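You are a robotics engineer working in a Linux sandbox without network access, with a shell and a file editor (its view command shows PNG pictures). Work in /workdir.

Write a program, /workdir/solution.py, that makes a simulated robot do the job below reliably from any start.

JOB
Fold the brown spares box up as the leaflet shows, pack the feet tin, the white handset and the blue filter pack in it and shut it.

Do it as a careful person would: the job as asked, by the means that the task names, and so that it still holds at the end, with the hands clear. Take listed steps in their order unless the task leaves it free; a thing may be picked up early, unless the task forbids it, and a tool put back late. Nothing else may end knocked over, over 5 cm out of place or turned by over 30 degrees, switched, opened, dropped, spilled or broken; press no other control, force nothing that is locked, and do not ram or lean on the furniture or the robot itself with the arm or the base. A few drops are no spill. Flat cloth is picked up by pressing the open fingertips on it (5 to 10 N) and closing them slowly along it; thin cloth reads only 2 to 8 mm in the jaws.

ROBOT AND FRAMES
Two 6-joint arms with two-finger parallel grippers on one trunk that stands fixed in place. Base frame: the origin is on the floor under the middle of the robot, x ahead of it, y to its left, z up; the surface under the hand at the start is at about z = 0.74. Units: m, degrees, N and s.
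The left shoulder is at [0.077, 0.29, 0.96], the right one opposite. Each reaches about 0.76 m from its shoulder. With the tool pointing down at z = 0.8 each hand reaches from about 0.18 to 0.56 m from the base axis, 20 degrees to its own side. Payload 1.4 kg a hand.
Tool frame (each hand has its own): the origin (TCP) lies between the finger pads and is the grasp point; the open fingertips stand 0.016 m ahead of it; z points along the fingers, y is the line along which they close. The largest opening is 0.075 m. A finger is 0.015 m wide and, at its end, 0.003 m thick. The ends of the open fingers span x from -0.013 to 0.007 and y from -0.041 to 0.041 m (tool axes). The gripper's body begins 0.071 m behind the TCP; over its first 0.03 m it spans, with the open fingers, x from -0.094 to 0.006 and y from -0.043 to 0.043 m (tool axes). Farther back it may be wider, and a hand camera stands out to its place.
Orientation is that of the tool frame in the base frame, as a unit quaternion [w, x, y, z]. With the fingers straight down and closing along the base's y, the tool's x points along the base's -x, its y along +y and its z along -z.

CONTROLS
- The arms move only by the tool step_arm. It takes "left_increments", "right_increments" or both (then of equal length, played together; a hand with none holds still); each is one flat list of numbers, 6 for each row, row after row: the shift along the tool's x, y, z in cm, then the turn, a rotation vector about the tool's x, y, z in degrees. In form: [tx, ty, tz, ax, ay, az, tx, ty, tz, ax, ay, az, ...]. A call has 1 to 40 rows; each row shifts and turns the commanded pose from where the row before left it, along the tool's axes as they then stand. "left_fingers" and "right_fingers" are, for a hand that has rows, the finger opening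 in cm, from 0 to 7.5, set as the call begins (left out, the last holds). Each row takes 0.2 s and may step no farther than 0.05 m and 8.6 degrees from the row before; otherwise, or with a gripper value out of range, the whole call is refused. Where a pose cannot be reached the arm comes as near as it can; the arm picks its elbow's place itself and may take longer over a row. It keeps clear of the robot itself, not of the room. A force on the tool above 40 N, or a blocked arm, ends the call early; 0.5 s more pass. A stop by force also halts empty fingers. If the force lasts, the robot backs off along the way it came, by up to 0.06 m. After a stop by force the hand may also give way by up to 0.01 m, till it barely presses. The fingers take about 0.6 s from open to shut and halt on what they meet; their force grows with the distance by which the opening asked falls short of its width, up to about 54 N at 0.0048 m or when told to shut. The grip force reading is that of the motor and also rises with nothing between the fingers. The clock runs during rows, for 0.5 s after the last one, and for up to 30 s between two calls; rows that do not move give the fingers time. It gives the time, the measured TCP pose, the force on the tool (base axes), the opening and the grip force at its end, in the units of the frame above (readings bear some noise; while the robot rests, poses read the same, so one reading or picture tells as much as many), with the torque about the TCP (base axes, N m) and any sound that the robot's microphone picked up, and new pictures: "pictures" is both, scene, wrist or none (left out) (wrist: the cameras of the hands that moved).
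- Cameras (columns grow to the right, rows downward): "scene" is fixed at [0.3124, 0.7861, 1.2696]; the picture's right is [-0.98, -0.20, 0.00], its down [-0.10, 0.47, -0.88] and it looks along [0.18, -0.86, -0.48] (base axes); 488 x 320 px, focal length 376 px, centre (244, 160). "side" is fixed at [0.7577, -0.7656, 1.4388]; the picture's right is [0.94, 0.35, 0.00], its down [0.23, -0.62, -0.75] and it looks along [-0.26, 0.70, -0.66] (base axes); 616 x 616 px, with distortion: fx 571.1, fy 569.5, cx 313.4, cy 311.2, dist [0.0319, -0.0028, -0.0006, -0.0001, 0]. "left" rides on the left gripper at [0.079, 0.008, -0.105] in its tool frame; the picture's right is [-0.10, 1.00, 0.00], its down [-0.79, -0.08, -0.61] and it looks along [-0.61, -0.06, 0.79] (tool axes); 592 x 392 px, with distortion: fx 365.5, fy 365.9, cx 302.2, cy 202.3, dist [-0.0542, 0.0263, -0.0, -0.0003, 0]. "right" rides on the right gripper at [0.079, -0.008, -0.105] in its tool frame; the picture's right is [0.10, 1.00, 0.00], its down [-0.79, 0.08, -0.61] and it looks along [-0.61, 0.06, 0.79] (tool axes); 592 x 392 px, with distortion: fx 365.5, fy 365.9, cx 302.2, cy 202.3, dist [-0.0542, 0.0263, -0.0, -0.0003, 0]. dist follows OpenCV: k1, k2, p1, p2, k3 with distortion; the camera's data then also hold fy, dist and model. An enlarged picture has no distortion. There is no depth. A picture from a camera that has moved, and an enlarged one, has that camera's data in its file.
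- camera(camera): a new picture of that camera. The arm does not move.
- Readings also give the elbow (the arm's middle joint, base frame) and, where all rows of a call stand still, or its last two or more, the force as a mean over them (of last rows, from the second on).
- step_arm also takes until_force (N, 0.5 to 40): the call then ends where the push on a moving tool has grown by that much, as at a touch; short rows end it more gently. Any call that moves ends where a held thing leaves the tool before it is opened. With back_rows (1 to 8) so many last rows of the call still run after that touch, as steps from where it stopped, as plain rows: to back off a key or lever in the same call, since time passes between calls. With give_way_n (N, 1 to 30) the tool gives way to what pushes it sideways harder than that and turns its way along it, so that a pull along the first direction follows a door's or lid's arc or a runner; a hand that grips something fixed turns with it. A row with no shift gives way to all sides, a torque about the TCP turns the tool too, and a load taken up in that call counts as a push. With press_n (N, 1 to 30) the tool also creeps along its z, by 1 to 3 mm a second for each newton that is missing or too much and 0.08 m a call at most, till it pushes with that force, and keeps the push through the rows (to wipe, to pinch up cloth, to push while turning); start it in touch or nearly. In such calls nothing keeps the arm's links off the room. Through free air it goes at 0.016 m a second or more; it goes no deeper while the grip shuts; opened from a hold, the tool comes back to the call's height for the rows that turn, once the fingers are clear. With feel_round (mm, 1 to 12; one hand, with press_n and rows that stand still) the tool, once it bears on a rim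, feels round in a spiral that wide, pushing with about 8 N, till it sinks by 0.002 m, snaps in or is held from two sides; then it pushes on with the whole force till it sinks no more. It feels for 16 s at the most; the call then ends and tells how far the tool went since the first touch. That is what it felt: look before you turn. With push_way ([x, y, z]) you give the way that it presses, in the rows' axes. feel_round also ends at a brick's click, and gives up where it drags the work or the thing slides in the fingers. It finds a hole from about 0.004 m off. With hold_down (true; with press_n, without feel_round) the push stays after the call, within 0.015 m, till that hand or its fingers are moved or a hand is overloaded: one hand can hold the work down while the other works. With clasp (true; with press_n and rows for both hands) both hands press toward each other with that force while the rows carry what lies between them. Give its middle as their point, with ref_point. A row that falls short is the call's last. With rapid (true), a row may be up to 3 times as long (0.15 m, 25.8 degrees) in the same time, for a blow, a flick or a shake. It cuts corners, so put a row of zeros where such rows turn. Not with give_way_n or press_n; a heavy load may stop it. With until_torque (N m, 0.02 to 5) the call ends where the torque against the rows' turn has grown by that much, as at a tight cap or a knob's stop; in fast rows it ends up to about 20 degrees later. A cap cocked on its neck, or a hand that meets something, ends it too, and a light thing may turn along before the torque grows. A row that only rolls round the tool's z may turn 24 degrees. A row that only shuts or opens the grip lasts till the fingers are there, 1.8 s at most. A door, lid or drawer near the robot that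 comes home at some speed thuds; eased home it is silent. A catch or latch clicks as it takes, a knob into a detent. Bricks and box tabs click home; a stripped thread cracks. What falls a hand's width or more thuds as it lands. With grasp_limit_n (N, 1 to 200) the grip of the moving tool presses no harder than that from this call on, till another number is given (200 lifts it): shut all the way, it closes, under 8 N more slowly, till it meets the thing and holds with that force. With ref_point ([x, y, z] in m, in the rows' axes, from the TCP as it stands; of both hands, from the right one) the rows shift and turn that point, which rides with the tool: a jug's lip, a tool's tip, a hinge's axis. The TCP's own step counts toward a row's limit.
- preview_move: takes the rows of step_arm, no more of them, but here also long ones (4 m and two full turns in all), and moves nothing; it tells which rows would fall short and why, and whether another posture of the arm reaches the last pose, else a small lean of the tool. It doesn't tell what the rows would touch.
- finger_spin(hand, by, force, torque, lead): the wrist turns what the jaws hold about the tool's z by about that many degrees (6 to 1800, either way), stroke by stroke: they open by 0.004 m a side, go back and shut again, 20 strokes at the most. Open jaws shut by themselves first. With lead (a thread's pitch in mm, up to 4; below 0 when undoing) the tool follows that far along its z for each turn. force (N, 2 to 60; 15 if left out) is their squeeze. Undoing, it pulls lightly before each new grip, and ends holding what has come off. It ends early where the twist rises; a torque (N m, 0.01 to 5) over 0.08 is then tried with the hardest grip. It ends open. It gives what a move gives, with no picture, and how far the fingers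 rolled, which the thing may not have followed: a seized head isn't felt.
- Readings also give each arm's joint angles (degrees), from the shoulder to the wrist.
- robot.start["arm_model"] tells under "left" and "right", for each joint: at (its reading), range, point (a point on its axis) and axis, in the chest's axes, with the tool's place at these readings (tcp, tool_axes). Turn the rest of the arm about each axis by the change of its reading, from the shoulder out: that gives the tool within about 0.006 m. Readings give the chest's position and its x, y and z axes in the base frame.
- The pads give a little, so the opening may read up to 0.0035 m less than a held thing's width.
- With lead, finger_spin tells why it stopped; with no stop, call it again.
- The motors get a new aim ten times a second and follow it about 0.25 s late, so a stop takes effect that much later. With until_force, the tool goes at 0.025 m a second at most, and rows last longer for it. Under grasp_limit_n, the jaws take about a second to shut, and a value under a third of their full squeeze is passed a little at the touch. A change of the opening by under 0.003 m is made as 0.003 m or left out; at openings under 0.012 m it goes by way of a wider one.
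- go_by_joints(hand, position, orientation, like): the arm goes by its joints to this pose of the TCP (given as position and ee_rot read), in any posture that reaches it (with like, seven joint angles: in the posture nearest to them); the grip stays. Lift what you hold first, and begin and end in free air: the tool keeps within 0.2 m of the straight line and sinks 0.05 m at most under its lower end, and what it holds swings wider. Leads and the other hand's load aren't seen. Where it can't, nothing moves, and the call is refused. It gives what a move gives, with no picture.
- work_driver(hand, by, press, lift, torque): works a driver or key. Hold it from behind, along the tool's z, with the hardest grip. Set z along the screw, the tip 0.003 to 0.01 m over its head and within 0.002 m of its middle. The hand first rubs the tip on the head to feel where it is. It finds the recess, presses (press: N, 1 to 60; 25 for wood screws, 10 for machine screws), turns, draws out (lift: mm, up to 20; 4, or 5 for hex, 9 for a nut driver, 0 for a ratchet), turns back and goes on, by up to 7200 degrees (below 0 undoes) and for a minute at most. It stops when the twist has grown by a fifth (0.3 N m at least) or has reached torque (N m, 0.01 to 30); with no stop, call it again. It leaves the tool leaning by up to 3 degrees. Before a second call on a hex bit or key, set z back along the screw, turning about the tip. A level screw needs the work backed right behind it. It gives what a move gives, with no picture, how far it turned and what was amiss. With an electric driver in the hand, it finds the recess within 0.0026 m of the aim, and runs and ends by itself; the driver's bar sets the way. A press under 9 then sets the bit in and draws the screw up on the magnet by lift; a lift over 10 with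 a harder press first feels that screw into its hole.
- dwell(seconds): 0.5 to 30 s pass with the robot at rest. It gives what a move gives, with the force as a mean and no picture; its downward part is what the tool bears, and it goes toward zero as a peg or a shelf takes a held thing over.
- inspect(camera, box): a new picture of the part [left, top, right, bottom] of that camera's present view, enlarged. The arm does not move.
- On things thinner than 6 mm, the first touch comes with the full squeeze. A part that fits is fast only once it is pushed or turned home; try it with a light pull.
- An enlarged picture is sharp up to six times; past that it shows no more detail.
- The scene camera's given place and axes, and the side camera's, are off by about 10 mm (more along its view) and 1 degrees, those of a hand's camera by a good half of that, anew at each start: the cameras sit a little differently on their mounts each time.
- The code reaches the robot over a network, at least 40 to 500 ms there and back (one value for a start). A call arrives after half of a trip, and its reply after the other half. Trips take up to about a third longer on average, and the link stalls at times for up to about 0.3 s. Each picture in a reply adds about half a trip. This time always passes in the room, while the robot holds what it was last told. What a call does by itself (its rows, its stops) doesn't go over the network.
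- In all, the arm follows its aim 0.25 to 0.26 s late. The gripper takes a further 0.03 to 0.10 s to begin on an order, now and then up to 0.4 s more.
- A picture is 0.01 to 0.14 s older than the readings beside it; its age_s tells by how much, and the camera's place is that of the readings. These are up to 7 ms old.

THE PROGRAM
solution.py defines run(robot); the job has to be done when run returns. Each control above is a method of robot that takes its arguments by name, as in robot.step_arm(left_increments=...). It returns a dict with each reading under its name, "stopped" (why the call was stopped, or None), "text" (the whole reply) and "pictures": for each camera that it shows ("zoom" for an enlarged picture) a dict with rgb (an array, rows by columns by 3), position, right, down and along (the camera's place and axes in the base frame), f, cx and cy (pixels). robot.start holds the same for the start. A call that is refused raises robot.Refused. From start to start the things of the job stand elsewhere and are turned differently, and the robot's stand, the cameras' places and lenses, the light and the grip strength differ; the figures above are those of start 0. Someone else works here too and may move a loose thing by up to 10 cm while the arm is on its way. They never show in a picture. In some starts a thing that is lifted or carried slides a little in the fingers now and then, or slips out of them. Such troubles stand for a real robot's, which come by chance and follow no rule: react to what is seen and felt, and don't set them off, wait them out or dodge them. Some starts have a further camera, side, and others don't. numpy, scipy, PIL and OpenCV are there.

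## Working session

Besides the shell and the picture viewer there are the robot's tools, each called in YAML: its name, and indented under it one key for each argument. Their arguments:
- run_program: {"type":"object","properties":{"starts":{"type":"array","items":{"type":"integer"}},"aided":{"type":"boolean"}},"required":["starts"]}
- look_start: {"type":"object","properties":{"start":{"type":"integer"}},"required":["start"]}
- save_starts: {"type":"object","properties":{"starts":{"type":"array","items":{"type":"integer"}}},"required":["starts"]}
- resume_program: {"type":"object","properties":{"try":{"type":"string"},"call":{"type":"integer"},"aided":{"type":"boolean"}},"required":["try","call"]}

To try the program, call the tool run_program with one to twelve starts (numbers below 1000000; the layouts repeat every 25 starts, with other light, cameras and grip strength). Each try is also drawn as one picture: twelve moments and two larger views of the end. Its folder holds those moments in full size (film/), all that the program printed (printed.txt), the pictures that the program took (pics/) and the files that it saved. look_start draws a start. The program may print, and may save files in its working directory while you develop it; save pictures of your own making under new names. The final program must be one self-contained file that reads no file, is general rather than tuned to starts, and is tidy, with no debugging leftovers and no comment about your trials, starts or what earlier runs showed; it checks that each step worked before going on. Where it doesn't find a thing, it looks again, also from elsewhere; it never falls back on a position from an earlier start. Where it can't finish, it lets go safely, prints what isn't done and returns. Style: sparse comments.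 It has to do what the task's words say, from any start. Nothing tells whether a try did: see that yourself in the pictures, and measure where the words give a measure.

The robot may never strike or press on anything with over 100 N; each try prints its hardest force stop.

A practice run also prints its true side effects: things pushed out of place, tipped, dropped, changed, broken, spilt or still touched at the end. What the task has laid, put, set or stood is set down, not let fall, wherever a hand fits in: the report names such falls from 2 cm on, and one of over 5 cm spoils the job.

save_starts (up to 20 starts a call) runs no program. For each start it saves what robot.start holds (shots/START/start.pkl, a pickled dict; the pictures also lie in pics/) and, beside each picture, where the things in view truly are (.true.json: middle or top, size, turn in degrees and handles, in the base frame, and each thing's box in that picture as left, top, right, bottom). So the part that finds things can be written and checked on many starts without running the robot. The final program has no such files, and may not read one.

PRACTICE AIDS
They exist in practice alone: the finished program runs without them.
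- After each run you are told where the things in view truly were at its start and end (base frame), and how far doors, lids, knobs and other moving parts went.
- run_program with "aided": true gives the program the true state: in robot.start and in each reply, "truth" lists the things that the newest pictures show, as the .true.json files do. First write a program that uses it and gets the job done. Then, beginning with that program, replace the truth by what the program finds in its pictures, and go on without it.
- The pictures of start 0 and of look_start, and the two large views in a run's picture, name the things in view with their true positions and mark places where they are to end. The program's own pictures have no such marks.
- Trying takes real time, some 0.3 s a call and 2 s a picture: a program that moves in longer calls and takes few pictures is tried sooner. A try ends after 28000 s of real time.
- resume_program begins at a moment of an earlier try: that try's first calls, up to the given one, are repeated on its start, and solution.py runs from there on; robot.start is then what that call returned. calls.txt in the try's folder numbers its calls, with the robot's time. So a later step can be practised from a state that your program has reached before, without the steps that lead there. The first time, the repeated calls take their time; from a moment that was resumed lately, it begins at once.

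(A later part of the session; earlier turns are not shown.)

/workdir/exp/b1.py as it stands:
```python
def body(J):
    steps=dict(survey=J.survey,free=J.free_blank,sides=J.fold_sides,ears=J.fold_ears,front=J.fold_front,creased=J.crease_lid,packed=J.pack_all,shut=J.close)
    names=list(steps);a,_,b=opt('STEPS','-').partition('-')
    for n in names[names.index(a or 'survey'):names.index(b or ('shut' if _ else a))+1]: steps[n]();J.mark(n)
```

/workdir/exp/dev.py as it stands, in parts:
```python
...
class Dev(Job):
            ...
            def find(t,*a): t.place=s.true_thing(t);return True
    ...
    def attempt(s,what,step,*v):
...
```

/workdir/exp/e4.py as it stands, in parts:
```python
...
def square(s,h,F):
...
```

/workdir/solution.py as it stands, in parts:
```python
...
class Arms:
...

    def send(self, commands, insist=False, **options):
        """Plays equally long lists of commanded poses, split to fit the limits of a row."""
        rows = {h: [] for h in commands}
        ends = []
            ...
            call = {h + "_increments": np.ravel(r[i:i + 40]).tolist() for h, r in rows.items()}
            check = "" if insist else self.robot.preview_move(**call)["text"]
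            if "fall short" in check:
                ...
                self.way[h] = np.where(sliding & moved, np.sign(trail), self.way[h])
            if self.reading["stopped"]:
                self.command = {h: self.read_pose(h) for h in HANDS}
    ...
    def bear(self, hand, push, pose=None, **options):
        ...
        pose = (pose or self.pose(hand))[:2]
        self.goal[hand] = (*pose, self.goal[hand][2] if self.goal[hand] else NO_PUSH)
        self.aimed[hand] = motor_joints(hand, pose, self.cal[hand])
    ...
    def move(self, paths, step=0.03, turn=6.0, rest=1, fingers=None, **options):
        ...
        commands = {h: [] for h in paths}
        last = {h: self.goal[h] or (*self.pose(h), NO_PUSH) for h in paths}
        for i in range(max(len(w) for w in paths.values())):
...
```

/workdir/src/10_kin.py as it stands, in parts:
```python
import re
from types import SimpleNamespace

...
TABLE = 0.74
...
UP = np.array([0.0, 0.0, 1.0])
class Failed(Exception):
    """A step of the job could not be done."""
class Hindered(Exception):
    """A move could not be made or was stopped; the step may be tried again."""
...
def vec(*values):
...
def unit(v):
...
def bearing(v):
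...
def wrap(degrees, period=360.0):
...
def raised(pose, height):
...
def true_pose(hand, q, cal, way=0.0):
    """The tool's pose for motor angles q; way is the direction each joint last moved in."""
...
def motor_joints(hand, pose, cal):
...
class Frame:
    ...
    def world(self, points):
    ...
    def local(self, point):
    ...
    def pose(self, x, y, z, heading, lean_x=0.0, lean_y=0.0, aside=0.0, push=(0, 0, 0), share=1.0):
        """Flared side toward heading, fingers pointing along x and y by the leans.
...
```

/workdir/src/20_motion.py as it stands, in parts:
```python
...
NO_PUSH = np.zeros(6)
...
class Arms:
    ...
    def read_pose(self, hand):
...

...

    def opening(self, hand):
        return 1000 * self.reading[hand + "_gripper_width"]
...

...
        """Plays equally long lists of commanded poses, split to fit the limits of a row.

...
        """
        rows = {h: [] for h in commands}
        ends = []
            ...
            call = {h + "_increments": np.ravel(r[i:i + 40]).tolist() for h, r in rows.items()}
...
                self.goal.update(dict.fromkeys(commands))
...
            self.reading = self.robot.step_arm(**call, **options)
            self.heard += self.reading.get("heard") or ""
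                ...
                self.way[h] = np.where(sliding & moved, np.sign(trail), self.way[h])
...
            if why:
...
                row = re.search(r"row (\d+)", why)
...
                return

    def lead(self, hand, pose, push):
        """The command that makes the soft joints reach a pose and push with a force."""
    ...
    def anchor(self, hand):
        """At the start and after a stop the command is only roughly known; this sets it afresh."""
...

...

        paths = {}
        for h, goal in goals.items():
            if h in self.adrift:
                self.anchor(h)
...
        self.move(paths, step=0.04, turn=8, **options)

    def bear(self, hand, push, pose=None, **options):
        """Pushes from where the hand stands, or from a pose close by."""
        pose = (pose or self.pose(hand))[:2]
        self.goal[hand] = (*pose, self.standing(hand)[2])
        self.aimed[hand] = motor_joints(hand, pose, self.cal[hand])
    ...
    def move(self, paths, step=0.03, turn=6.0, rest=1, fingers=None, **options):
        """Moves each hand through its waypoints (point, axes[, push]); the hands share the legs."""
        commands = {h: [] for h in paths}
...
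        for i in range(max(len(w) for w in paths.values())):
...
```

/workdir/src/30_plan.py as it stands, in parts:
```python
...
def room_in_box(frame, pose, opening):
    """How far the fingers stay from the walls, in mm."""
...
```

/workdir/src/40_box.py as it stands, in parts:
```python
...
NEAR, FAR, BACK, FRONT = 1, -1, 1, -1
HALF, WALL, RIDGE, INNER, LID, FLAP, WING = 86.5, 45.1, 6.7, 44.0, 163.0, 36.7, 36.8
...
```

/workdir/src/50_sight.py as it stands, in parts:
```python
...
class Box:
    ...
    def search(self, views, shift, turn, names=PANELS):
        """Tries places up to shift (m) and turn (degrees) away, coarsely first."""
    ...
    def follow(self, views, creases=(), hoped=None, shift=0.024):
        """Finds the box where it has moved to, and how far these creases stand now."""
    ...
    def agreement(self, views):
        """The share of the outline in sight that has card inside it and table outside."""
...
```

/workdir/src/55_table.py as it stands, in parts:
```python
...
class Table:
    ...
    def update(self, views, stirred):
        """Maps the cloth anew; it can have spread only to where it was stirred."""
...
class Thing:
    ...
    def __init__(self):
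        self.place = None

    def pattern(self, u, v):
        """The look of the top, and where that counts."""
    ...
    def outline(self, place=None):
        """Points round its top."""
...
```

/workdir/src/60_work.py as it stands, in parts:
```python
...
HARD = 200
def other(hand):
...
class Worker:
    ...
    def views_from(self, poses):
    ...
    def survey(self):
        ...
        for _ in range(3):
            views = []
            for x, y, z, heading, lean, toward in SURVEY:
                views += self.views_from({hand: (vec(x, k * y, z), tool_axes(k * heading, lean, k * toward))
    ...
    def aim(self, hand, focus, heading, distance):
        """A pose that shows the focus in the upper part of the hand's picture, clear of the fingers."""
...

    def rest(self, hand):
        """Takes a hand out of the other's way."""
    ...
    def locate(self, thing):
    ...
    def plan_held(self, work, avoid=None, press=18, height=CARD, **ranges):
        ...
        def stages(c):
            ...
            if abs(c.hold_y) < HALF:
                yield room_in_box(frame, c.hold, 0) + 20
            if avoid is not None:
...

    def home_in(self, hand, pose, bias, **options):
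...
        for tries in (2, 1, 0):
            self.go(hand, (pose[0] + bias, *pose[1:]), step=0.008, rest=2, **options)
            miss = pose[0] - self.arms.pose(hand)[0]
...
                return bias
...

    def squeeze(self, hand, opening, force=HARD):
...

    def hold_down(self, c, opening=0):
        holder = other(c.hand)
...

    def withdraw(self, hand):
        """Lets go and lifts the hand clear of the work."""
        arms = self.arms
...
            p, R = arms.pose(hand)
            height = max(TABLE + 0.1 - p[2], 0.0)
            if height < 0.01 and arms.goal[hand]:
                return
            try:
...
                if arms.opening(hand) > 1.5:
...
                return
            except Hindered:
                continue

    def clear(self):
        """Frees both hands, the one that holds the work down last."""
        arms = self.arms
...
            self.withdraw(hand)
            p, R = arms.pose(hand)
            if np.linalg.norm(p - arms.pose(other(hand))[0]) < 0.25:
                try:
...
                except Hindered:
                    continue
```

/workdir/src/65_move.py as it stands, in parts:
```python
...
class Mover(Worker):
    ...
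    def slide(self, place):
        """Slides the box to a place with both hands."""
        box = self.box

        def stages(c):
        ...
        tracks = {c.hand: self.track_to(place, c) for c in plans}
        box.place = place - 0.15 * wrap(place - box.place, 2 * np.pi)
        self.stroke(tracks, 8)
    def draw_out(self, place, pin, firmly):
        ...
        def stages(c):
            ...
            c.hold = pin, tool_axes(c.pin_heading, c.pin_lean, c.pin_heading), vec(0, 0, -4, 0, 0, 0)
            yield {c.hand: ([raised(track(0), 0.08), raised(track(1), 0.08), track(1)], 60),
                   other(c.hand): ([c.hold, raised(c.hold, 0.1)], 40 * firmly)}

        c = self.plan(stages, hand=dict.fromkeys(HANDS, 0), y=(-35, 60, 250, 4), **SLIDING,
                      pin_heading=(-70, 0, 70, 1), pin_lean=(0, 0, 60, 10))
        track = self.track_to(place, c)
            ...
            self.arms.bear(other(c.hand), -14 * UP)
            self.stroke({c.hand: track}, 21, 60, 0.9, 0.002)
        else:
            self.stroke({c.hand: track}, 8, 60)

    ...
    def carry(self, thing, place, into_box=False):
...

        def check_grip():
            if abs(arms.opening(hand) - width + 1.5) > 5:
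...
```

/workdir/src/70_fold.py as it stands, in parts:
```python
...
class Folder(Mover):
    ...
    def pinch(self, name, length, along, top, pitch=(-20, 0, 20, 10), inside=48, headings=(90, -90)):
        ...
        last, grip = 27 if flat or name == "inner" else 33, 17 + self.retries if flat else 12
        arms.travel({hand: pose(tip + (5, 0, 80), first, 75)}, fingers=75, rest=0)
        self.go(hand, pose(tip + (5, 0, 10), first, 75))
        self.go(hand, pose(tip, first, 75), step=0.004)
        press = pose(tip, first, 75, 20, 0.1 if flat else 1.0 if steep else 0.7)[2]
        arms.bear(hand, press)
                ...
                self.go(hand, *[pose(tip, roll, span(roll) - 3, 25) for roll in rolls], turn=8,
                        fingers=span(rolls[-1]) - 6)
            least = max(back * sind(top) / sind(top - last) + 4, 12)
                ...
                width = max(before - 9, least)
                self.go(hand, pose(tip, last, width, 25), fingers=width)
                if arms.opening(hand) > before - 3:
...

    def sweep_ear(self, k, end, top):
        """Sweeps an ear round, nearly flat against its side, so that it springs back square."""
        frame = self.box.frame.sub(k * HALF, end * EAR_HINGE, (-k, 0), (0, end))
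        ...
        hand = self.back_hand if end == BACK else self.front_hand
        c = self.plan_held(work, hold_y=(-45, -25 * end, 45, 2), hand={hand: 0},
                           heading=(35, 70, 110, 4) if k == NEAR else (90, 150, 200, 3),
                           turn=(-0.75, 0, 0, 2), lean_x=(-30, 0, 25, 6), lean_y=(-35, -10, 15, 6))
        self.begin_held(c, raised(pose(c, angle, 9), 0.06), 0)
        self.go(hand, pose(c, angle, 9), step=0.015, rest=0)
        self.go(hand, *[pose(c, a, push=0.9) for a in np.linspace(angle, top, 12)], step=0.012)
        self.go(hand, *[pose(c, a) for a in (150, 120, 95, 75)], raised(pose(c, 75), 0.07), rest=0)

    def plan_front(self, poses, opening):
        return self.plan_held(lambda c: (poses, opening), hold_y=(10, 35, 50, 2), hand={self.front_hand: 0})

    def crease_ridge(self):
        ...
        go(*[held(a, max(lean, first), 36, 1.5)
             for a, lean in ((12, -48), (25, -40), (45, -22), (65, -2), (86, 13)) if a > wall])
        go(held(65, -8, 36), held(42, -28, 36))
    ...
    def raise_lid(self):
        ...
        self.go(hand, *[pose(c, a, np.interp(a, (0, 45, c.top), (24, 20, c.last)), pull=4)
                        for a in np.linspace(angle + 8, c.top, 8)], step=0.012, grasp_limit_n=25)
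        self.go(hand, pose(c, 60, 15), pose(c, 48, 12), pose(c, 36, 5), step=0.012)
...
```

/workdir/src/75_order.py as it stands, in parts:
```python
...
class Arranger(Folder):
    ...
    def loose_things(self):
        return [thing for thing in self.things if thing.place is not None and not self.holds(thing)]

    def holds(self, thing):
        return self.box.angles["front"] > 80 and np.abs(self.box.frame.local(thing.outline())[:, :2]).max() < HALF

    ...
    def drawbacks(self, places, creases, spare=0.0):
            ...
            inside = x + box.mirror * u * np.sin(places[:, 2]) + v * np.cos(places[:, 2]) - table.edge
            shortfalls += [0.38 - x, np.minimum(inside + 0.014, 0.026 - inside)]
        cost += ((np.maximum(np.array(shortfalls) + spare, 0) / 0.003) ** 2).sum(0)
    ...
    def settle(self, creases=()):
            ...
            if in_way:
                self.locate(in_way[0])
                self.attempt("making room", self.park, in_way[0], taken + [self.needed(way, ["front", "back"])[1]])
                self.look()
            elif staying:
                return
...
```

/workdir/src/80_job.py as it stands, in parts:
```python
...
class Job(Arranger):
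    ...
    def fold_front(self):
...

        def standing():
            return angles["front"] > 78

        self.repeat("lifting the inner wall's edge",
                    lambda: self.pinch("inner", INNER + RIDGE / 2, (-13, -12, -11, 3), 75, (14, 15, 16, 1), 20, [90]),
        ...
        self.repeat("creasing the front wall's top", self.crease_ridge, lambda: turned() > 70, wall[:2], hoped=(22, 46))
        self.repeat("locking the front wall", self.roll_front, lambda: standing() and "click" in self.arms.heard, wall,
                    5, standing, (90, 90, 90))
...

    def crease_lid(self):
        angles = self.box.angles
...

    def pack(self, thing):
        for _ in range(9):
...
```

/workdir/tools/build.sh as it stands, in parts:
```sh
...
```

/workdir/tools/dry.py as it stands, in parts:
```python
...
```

```bash
cd /workdir; python3 - <<'E'
exec(open('tools/ed.py').read())
sub('10','from types import','import re\nfrom types import')
sub('20','''    def opening(self, hand):''','''    def standing(self, hand):
        return self.goal[hand] or (*self.pose(hand), NO_PUSH)

    def opening(self, hand):''')
sub('20','''    def send(self, commands, insist=False, **options):
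        """Plays equally long lists of commanded poses, split to fit the limits of a row."""
''','''    def send(self, commands, holding=False, preview=False, **options):
        """Plays equally long lists of commanded poses, split to fit the limits of a row.

        Unless the jaws are meant to be holding something, it goes on when a panel leaves them.
        """
''')
span('20','''            check = "" if insist''','''            self.reading = self.robot.step_arm''','''            if preview and "fall short" in self.robot.preview_move(**call)["text"]:
                self.goal.update(dict.fromkeys(commands))
                raise Hindered("the way is out of reach")
''')
span('20','''            if self.reading["stopped"]:''','''    def lead(''','''            stop = self.reading["stopped"]
            why = stop or "".join(f"{key}: {text}" for key, text in self.reading.items() if "out of reach" in key)
            if why:
                halted, aims = list(HANDS if stop else commands), dict(self.command)
                self.command.update({h: self.read_pose(h) for h in halted})
                self.adrift.update(halted)
                if holding or "left the tool" not in why:
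                    self.goal.update(dict.fromkeys(halted))
                    raise Hindered(why)
                row = re.search(r"row (\\d+)", why)
                remaining = ends[i + (int(row[1]) if row else 40):] + 2 * ends[-1:]
                self.send({h: [end.get(h, aims[h]) for end in remaining] for h in HANDS}, True, **options)
                return

''')
span('20','''    def travel(''','''    def bear(''','''    def travel(self, goals, load=((0, 0, 0),), **options):
        """Goes through free air by the joints, keeping the load's points (in the tool's axes) from dipping."""
        def lowest(pose):
            return pose[0][2] + (load @ pose[1][2]).min()

        paths = {}
        for h, goal in goals.items():
            if h in self.adrift:
                self.anchor(h)
            ends = self.standing(h), goal
            q0, q1 = (motor_joints(h, pose[:2], self.cal[h]) for pose in ends)
            floor = min(*map(lowest, ends), TABLE + 0.1)
            poses = [true_pose(h, q0 + t * (q1 - q0), self.cal[h]) for t in (0.2, 0.4, 0.6, 0.8)]
            paths[h] = [raised(pose, max(floor - lowest(pose), 0)) for pose in poses] + [goal]
        self.move(paths, step=0.04, turn=8, **options)

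''')
sub('20','''(*pose, self.goal[hand][2] if self.goal[hand] else NO_PUSH)''','''(*pose, self.standing(hand)[2])''')
sub('20','''last = {h: self.goal[h] or (*self.pose(h), NO_PUSH) for h in paths}''','''last = {h: self.standing(h) for h in paths}''')
span('60','''    def home_in(''','''    def hold_down(''','''    def home_in(self, hand, pose, bias, **options):
        """Reaches a pose against a level spring by aiming beyond it; gives the bias that this took."""
        for tries in (2, 1, 0):
            self.go(hand, (pose[0] + bias, *pose[1:]), step=0.008, rest=2, **options)
            miss = pose[0] - self.arms.pose(hand)[0]
            if not tries or np.linalg.norm(miss[:2]) < 0.003:
                return bias
            bias = np.clip(bias + (0.9, 0.9, 0) * np.clip(miss, -0.007, 0.007), -0.016, 0.016)

    def squeeze(self, hand, opening, force=HARD):
        self.go(hand, self.arms.standing(hand), fingers=opening, grasp_limit_n=force, rest=2)

''')
span('60','''    def withdraw(''',None,'''    def withdraw(self, hand):
        """Lets go and lifts the hand clear of the work."""
        arms = self.arms
        for backing in (0.3, 0.0, 0.6, 0.3):
            p, R = arms.pose(hand)
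            height = max(TABLE + 0.1 - p[2], 0.0)
            if height < 0.01 and arms.goal[hand]:
                return
            try:
                arms.bear(hand, NO_PUSH)
                if arms.opening(hand) > 1.5:
                    self.go(hand, arms.standing(hand), fingers=arms.opening(hand) + 30, rest=2)
                back = p - backing * height * R[:, 2]
                self.go(hand, (back, R), (vec(*back[:2], p[2] + height), R), rest=0)
                return
            except Hindered:
                continue

    def clear(self):
        """Frees both hands, the one that holds the work down last."""
        arms = self.arms
        for hand in sorted(HANDS, key=lambda h: -arms.standing(h)[2][2]):
            self.withdraw(hand)
            p, R = arms.pose(hand)
            if np.linalg.norm(p - arms.pose(other(hand))[0]) < 0.25:
                try:
                    self.go(hand, (p + (0, 0.07 * HANDS[hand], 0.01), R), rest=0)
                except Hindered:
                    continue
''')
E
grep -n "insist\|arms.goal" src/*.py | cut -c1-150; grep -n "def raised" -A3 src/*.py; sed -n 103,135p tools/sim.py | cut -c1-220
```

```text
src/60_work.py:186:            if height < 0.01 and arms.goal[hand]:
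src/65_move.py:67:            self.go(other(c.hand), self.arms.goal[other(c.hand)], fingers=0, rest=5)
src/65_move.py:142:            self.go(hand, raised(put, 0.065), insist=True)
src/65_move.py:145:        self.go(hand, raised(put, 0.06), raised(put, 0.01), step=0.012, rest=0, insist=True)
src/65_move.py:146:        self.go(hand, put, (*put[:2], vec(0, 0, -2, 0, 0, 0)), step=0.004, insist=True)
src/65_move.py:147:        arms.bear(hand, NO_PUSH, fingers=width + 10, rest=3, insist=True)
src/10_kin.py:80:def raised(pose, height):
src/10_kin.py-81-    return pose[0] + UP * height, pose[1]
src/10_kin.py-82-
src/10_kin.py-83-
    def step_arm(s,pictures=None,grasp_limit_n=None,**k):
        W={h:s.poses(h,k[h+'_increments']) for h in HANDS if h+'_increments' in k};stop=None
        for h in W:
            q=s.ik(h);s.queue[h]=[q]*8
            for pose in W[h]: q1=s.ik(h,pose);s.queue[h]+=list(np.linspace(q,q1,11)[1:]);q=q1
            s.cmd[h]=pose;s.m.dof_frictionloss[s.m.joint(h+'1').dofadr[0]]=75*K['friction_band'](h,q)[1]
            if h+'_fingers' in k:
                if not 0<=k[h+'_fingers']<=7.5: raise Refused('fingers')
                s.w[h]=k[h+'_fingers']/100 or -.005;s.wn[h]=np.clip(s.wn[h],s.d.qpos[s.fa[h]].sum()-.005,1)
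            if grasp_limit_n: s.m.actuator_forcerange[s.ci[h]+6:s.ci[h]+8,0]=-min(54,grasp_limit_n)
        for i in range(2*len(W[h])+5):
            s.run(.1)
            if any(np.linalg.norm(s.force(h)[:3])>40 for h in W):
                stop='force limit'
                for h in HANDS:
                    q=s.d.qpos[s.qa[h]]+s.z;s.queue[h]=[q];_,_,p,R=chain(h,q-s.off[h]);s.cmd[h]=(p-R@TIP,R)
                s.run(.5);break
        r=s.read(stop);s.run(.1);return r
    def go_by_joints(s,hand,position,orientation,like=None):
        q=s.ik(hand);s.cmd[hand]=(np.array(position),Rotation.from_quat(np.roll(orientation,-1)).as_matrix());s.queue[hand]=list(np.linspace(q,s.ik(hand),40));s.run(1.2);return s.read(None)
    def dwell(s,seconds): s.run(seconds);return s.read(None)
    def inspect(s,**k): s.snap();return {'pictures':{},'truth':s.truth()}
    camera=inspect
    def truth(s):
        T=[]
        for n,b in[('brown spares box','base')]+[(n,n) for n in s.items]:
            B=s.d.body(b);R=B.xmat.reshape(3,3);T.append(dict(name=n,centre=B.xpos.round(3).tolist(),yaw=round(np.degrees(np.arctan2(R[1,0],R[0,0]))),tilt=round(np.degrees(np.arccos(min(R[2,2],1)))),size=s.size.get(n)))
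        return T+[dict(name='brown spares box '+p[0],now=np.degrees(s.d.qpos[a]),pivot=s.d.body(p[0]).xpos.round(3).tolist()) for p,a in zip(s.P[1:],s.hq)]
    def read(s,stop):
        r={'t':s.d.time,'stopped':stop,'text':'','truth':s.truth(),'pictures':{'side':dict(position=np.zeros(3),cx=0,cy=0,f=1,right=np.ones(3),down=np.ones(3),along=np.ones(3))}}
        if s.heard: r['heard']=s.heard;s.heard=None
        for h,sg in HANDS.items():
            q=s.d.qpos[s.qa[h]]+s.z-s.off[h];_,_,p,R=chain(h,q);a=np.degrees(q);F=s.force(h)
```

```bash
cd /workdir; python3 - <<'E'
exec(open('tools/ed.py').read())
# --- moving
sub('65','self.arms.goal[other(c.hand)]','self.arms.standing(other(c.hand))')
span('65','''        def check_grip():''',None,'''        load = (thing.outline() - thing.size[2] / 1000 * UP - pick[0]) @ pick[1]
        over_cloth = self.table.at(self.table.off_cloth, np.linspace(pick[0], put[0])).min() < 0.04
        height = 0.115 if over_cloth else 0.072

        def check_grip():
            if abs(arms.opening(hand) - width + 1.5) > 5:
                raise Hindered(f"the {thing.name} is not in the jaws")

        def lower(pose):
            """Tells if the thing has come all the way down."""
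            check_grip()
            self.go(hand, raised(pose, 0.06), raised(pose, 0.01), step=0.012, rest=0)
            self.go(hand, pose, (*pose[:2], vec(0, 0, -2, 0, 0, 0)), step=0.004)
            return arms.pose(hand)[0][2] < pose[0][2] + 0.012

        def take(start, end):
            self.go(hand, raised(start, 0.025), raised(start, height), step=0.015)
            check_grip()
            arms.travel({hand: raised(end, height)}, load, preview=True)

        self.go(hand, raised(pick, 0.035), step=0.02, rest=0)
        self.go(hand, pick, step=0.008)
        self.go(hand, pick, fingers=0, grasp_limit_n=thing.grip, rest=5)
        check_grip()
        try:
            take(pick, put)
        except Hindered:
            put = pick
        if not lower(put) and put is not pick:
            take(put, pick)
            put = pick
            lower(put)
        if put is not pick:
            thing.place = place.copy()
        arms.bear(hand, NO_PUSH, fingers=width + 10, rest=3)
        self.go(hand, raised(put, 0.03), raised(put, 0.1), step=0.012, rest=0)
''')
sub('65','''        """Slides the box to a place with both hands."""
        box = self.box
''','''        """Slides the box to a place with both hands, aiming a little beyond it as the fingers slip."""
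        box = self.box
        place = place + np.clip(0.5 * wrap(place - box.place, 2 * np.pi), *np.outer((-1, 1), (0.004, 0.008, 0.05)))
''')
sub('65','box.place = place - 0.15 * wrap','box.place = place - 0.25 * wrap')
sub('65','''            yield {c.hand: ([raised(track(0), 0.08), raised(track(1), 0.08), track(1)], 60),
''','''            pulling = *track(1), np.r_[press * (unit(track(1)[0] - track(0)[0]) - UP), 0, 0, 0]
            yield {c.hand: ([raised(track(0), 0.08), raised(track(1), 0.08), pulling], 60),
''')
sub('65','''        c = self.plan(stages, hand=dict.fromkeys(HANDS, 0), y=(-35, 60, 250, 4), **SLIDING,
                      pin_heading''','''        press = 21 if firmly else 9
        c = self.plan(stages, hand=dict.fromkeys(HANDS, 0), y=(-35, 60, 250, 4), **{**SLIDING, "x": (-45, 25, 50, 2)},
                      pin_heading''')
sub('65','track}, 21, 60, 0.9','track}, press, 60, 0.9')
sub('65','track}, 8, 60)','track}, press, 60)')
# --- folding
sub('70','''        arms.travel({hand: pose(tip + (5, 0, 80), first, 75)}, fingers=75, rest=0)
        self.go(hand, pose(tip + (5, 0, 10), first, 75))
        self.go(hand, pose(tip, first, 75), step=0.004)
        press = pose(tip, first, 75, 20,''','''        wide = min(edge + 31, 75) if flat else 75
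        arms.travel({hand: pose(tip + (5, 0, 80), first, wide)}, fingers=wide, rest=0)
        self.go(hand, pose(tip + (5, 0, 10), first, wide))
        self.go(hand, pose(tip, first, wide), step=0.004)
        press = pose(tip, first, wide, 20,''')
sub('70','''fingers=span(rolls[-1]) - 6)''','''fingers=span(rolls[-1]) - 6, holding=True)''')
sub('70','''pose(tip, last, width, 25), fingers=width)''','''pose(tip, last, width, 25), fingers=width, holding=True)''')
sub('70','''(86, 13)) if a > wall])''','''(86, 13)) if a > wall], holding=True)''')
sub('70','''step=0.012, grasp_limit_n=25)''','''step=0.012, grasp_limit_n=25, holding=True)''')
sub('70','''    def sweep_ear(self, k, end, top):
        """Sweeps an ear round, nearly flat against its side, so that it springs back square."""''','''    def spread_sides(self):
        """Nudges both sides outward, so that the lid's wings will pass inside them."""
        frame = self.box.frame

        def poses(c):
            return [frame.pose(x, c.y, z, c.heading, c.lean_x, c.lean_y, push=(push, 0, 0))
                    for x, z, push in ((-55, 90, 0), (-55, 35, 0), (-86, 35, -1), (-55, 35, 0), (55, 35, 0),
                                       (86, 35, 1), (55, 35, 0), (55, 100, 0))]

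        c = self.plan_held(lambda c: (poses(c), 0), hold_y=(160, 185, 230, 3), hand={self.front_hand: 0},
                           heading={90: 0, -90: 0}, y=(-20, 0, 15, 2), lean_x=(-15, 0, 15, 8), lean_y=(-10, 0, 20, 8))
        self.begin_held(c, poses(c)[0], 0)
        self.go(c.hand, *poses(c)[1:3], step=0.012, rest=2)
        self.go(c.hand, *poses(c)[3:6], step=0.015, rest=2)
        self.go(c.hand, *poses(c)[6:], rest=0)

    def sweep_ear(self, k, end, top):
        """Sweeps an ear round to an angle; from nearly flat against its side it springs back square."""''')
sub('70','''        c = self.plan_held(work, hold_y=(-45, -25 * end, 45, 2), hand={hand: 0},
                           heading=(35, 70, 110, 4) if k == NEAR else (90, 150, 200, 3),
                           turn=(-0.75, 0, 0, 2), lean_x=(-30, 0, 25, 6), lean_y=(-35, -10, 15, 6))
''','''        ranges = dict(heading=(35, 70, 110, 4) if k == NEAR else (90, 150, 200, 3),
                      turn=(-0.75, 0, 0, 2), lean_x=(-30, 0, 25, 6), lean_y=(-35, -10, 15, 6))
        c = (self.plan_packed(work, **ranges) if self.tin.packed
             else self.plan_held(work, hold_y=(-45, -25 * end, 40, 2), hand={hand: 0}, **ranges))
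''')
sub('70','for a in (150, 120, 95, 75)]','for a in (150, 120, 95, 75) if a < top]')
sub('70','hold_y=(10, 35, 50, 2)','hold_y=(5, 30, 45, 2)')
sub('60','yield room_in_box(frame, c.hold, 0) + 20','yield room_in_box(frame, c.hold, 0) + 14')
# --- things
sub('55','''        self.place = None

    def pattern''','''        self.place, self.packed = None, False

    def pattern''')
span('60','''        views = []
        for turn, shift in''','''    def rest(''','''        packed = {thing: box.frame.local(thing.frame().origin) for thing in self.things if thing.packed}
        views = []
        for turn, shift, enough in ((0, 0.024, 0.75), (20, 0.16, 0.4), (-20, 0.16, 0.3)):
            for pair in (((-55, -95), (behind, 80 if lid_up else 50)), ((-150, -60), (265, 65))):
                views += self.views_from({hand: self.aim(hand, frame.at(0, y), box.mirror * (heading + turn), 0.35)
                                          for hand, (y, heading) in zip((self.front_hand, self.back_hand), pair)})
            views = views[-4:] if turn < 0 else views
            box.place = before[0]
            box.angles.update(before[1])
            box.follow(views, creases, hoped, shift)
            if box.agreement(views) > enough:
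                break
        else:
            raise Failed("finding the box again")
        for thing, at in packed.items():
            thing.place[:2] = box.frame.world(at)[:2]
        for thing in self.things:
            if thing.place is not None:
                thing.find(views, self.table, 0.04 if thing.packed else 0.11, 0.76)
        return views

''')
# --- order
sub('75','''if thing.place is not None and not self.holds(thing)]''','''if thing.place is not None and not (thing.packed or self.holds(thing))]''')
sub('75','''        return self.box.angles["front"] > 80 and np.abs(self.box.frame.local(thing.outline())[:, :2]).max() < HALF''',
'''        return self.box.angles["front"] > 80 and np.abs(self.box.frame.local(thing.outline())[:, :2]).max() < HALF + 2''')
sub('75','''shortfalls += [0.38 - x,''','''shortfalls += [max(0.38, table.edge + 0.096) - x,''')
sub('75','''                self.locate(in_way[0])
                self.attempt("making room", self.park, in_way[0], taken + [self.needed(way, ["front", "back"])[1]])
                self.look()
''','''                thing = in_way[0]
                self.locate(thing)
                if table.at(off_way, thing.outline()).min() < 0.005:
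                    self.attempt("making room", self.park, thing, taken + [self.needed(way, ["front", "back"])[1]])
                    self.look()
''')
# --- job
span('80','''        def standing():''','''        self.repeat("lifting''','')
span('80','''        self.repeat("locking the front wall"''','''    def crease_lid''','''        self.repeat("locking the front wall", self.roll_front, lambda: angles["front"] > 68 and "click" in self.arms.heard,
                    wall, 5, lambda: angles["front"] > 78, (90, 90, 90))
        angles.update(dict.fromkeys(wall + [(name, k, *end) for k in (NEAR, FAR) for name, *end in (["side"], ["ear", FRONT])], 89.5))
        self.attempt("spreading the sides", self.spread_sides)
        self.look()

''')
span('80','''    def pack(self''',None,'''    def square_back_ears(self):
        """Nudges the back ears in if they have come to stand in the back wall's way."""
        ears = [("ear", k, BACK) for k in (NEAR, FAR)]
        self.look(ears)
        for ear in ears:
            for top in (104, 110 if self.tin.packed else 182):
                if self.box.angles[ear] < 85:
                    self.attempt("turning an ear in", self.sweep_ear, ear[1], BACK, top)
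                    self.look(ears)

    def pack(self, thing):
        for tries in range(10):
            self.locate(thing)
            frame = self.box.frame
            slot = np.r_[frame.at(*thing.slot[:2])[:2], bearing(frame.axes[:, 0]) + thing.slot[2]]
            thing.packed = self.holds(thing) and np.hypot(*(thing.place - slot)[:2]) < 0.008 + 0.003 * tries
            if thing.packed:
                return
            self.attempt(f"packing the {thing.name}", self.fetch, thing, slot, True)
            self.look()
        raise Failed(f"packing the {thing.name}")

    def pack_all(self):
        self.square_back_ears()
        for thing in self.things:
            self.settle()
            self.pack(thing)

    def close(self):
        angles, lid = self.box.angles, ["back", "lid", "flap"]

        def raise_back_wall():
            self.square_back_ears()
            self.raise_lid()

        self.repeat("raising the back wall", raise_back_wall, lambda: angles["back"] > 15, lid, hoped=(25, 0, 52))
        self.repeat("shutting the lid", self.shut_lid, lambda: angles["back"] + angles["lid"] > 174, lid, hoped=(89, 91, 88))
''')
E
(echo "LIMIT=80"; cat exp/b1.py) | tools/build.sh; export OMP_NUM_THREADS=1; timeout 500 python3 tools/dry.py "box=(.40,.10,-180),mu=(.8,.5,1)" 2>&1 | sed -n '/== ears/,$p' | cut -c1-130
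```

```text
== ears 238 1min
238 lifting > at=387,102,-88.0 ridge=5 inner=2 eNf=100 
253 lifting > at=387,105,-87.7 ridge=8 eFf=85 
269 lifting > at=386,109,-88.0 ridge=7 inner=6 eNb=92 
284 lifting > at=386,113,-88.0 inner=10 
299 lifting > at=386,117,-88.0 ridge=8 inner=12 
314 setting > sN=87 eFb=88 
327 setting > sF=88 
340 crease_ridge > front=36 ridge=52 inner=13 sN=86 sF=87 eFf=86 
 heard click, click
365 roll_front > at=386,116,-88.0 front=90 ridge=91 inner=90 sN=89 eNf=90 sF=89 eFf=90 
400 spread_sides > at=385,116,-87.9 ridge=90 
== front 413 1min
413 folding > at=386,116,-87.7 wF=13 
428 folding > at=387,117,-88.0 wF=31 
443 folding > wF=87 
461 folding > at=386,117,-88.0 flap=1 wN=13 wF=86 
476 folding > at=385,117,-88.2 wN=29 eNb=91 
491 folding > at=385,116,-88.2 wN=66 
509 folding > wN=93 
527 folding > at=385,114,-88.0 flap=13 
542 folding > at=385,112,-88.0 flap=29 eFb=87 
== creased 557 1min
542 folding > 
561 fetch > tin=413,136,-64 
 plan carry left lean=-40 tilt=6 0 0 along=4 180 room=-15
577 fetch > hand=526,259,-143 
586 fetch > flap=30 hand=386,66,-178 
 plan carry right lean=40 tilt=6 0 180 along=-5 0 room=-7
603 fetch > pack=521,-398,-82 
611 fetch > pack=339,139,93 
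== packed 627 1min
627 raise_back_wall > wF=85 
627 raise_back_wall > at=382,113,-90.0 back=29 lid=-1 flap=62 wN=92 eFb=88 
646 shut_lid > back=87 lid=93 flap=85 eNb=89 wF=88 eFb=89 
== shut 674 2min
end 09:11 09:12 674 cpu 99 at=382,113,-90.0 front=90 ridge=90 inner=90 back=87 lid=93 flap=85 sN=89 wN=92 eNf=90 eNb=89 sF=89 wF=8
sim 1247 s in 102
```

```bash
cd /workdir; python3 - <<'E'
exec(open('tools/ed.py').read())
sub('80','''            thing.packed = self.holds(thing) and np.hypot(*(thing.place - slot)[:2]) < 0.008 + 0.003 * tries
''','''            astray = cdist(thing.outline(), thing.outline(slot)).min(1).max()
            thing.packed = self.holds(thing) and astray < 0.011 + 0.003 * tries
''')
E
(echo "LIMIT=58"; cat exp/b1.py) | tools/build.sh; rm -rf old/src_060; cp -r src old/src_060
```

```text
(no output)
```

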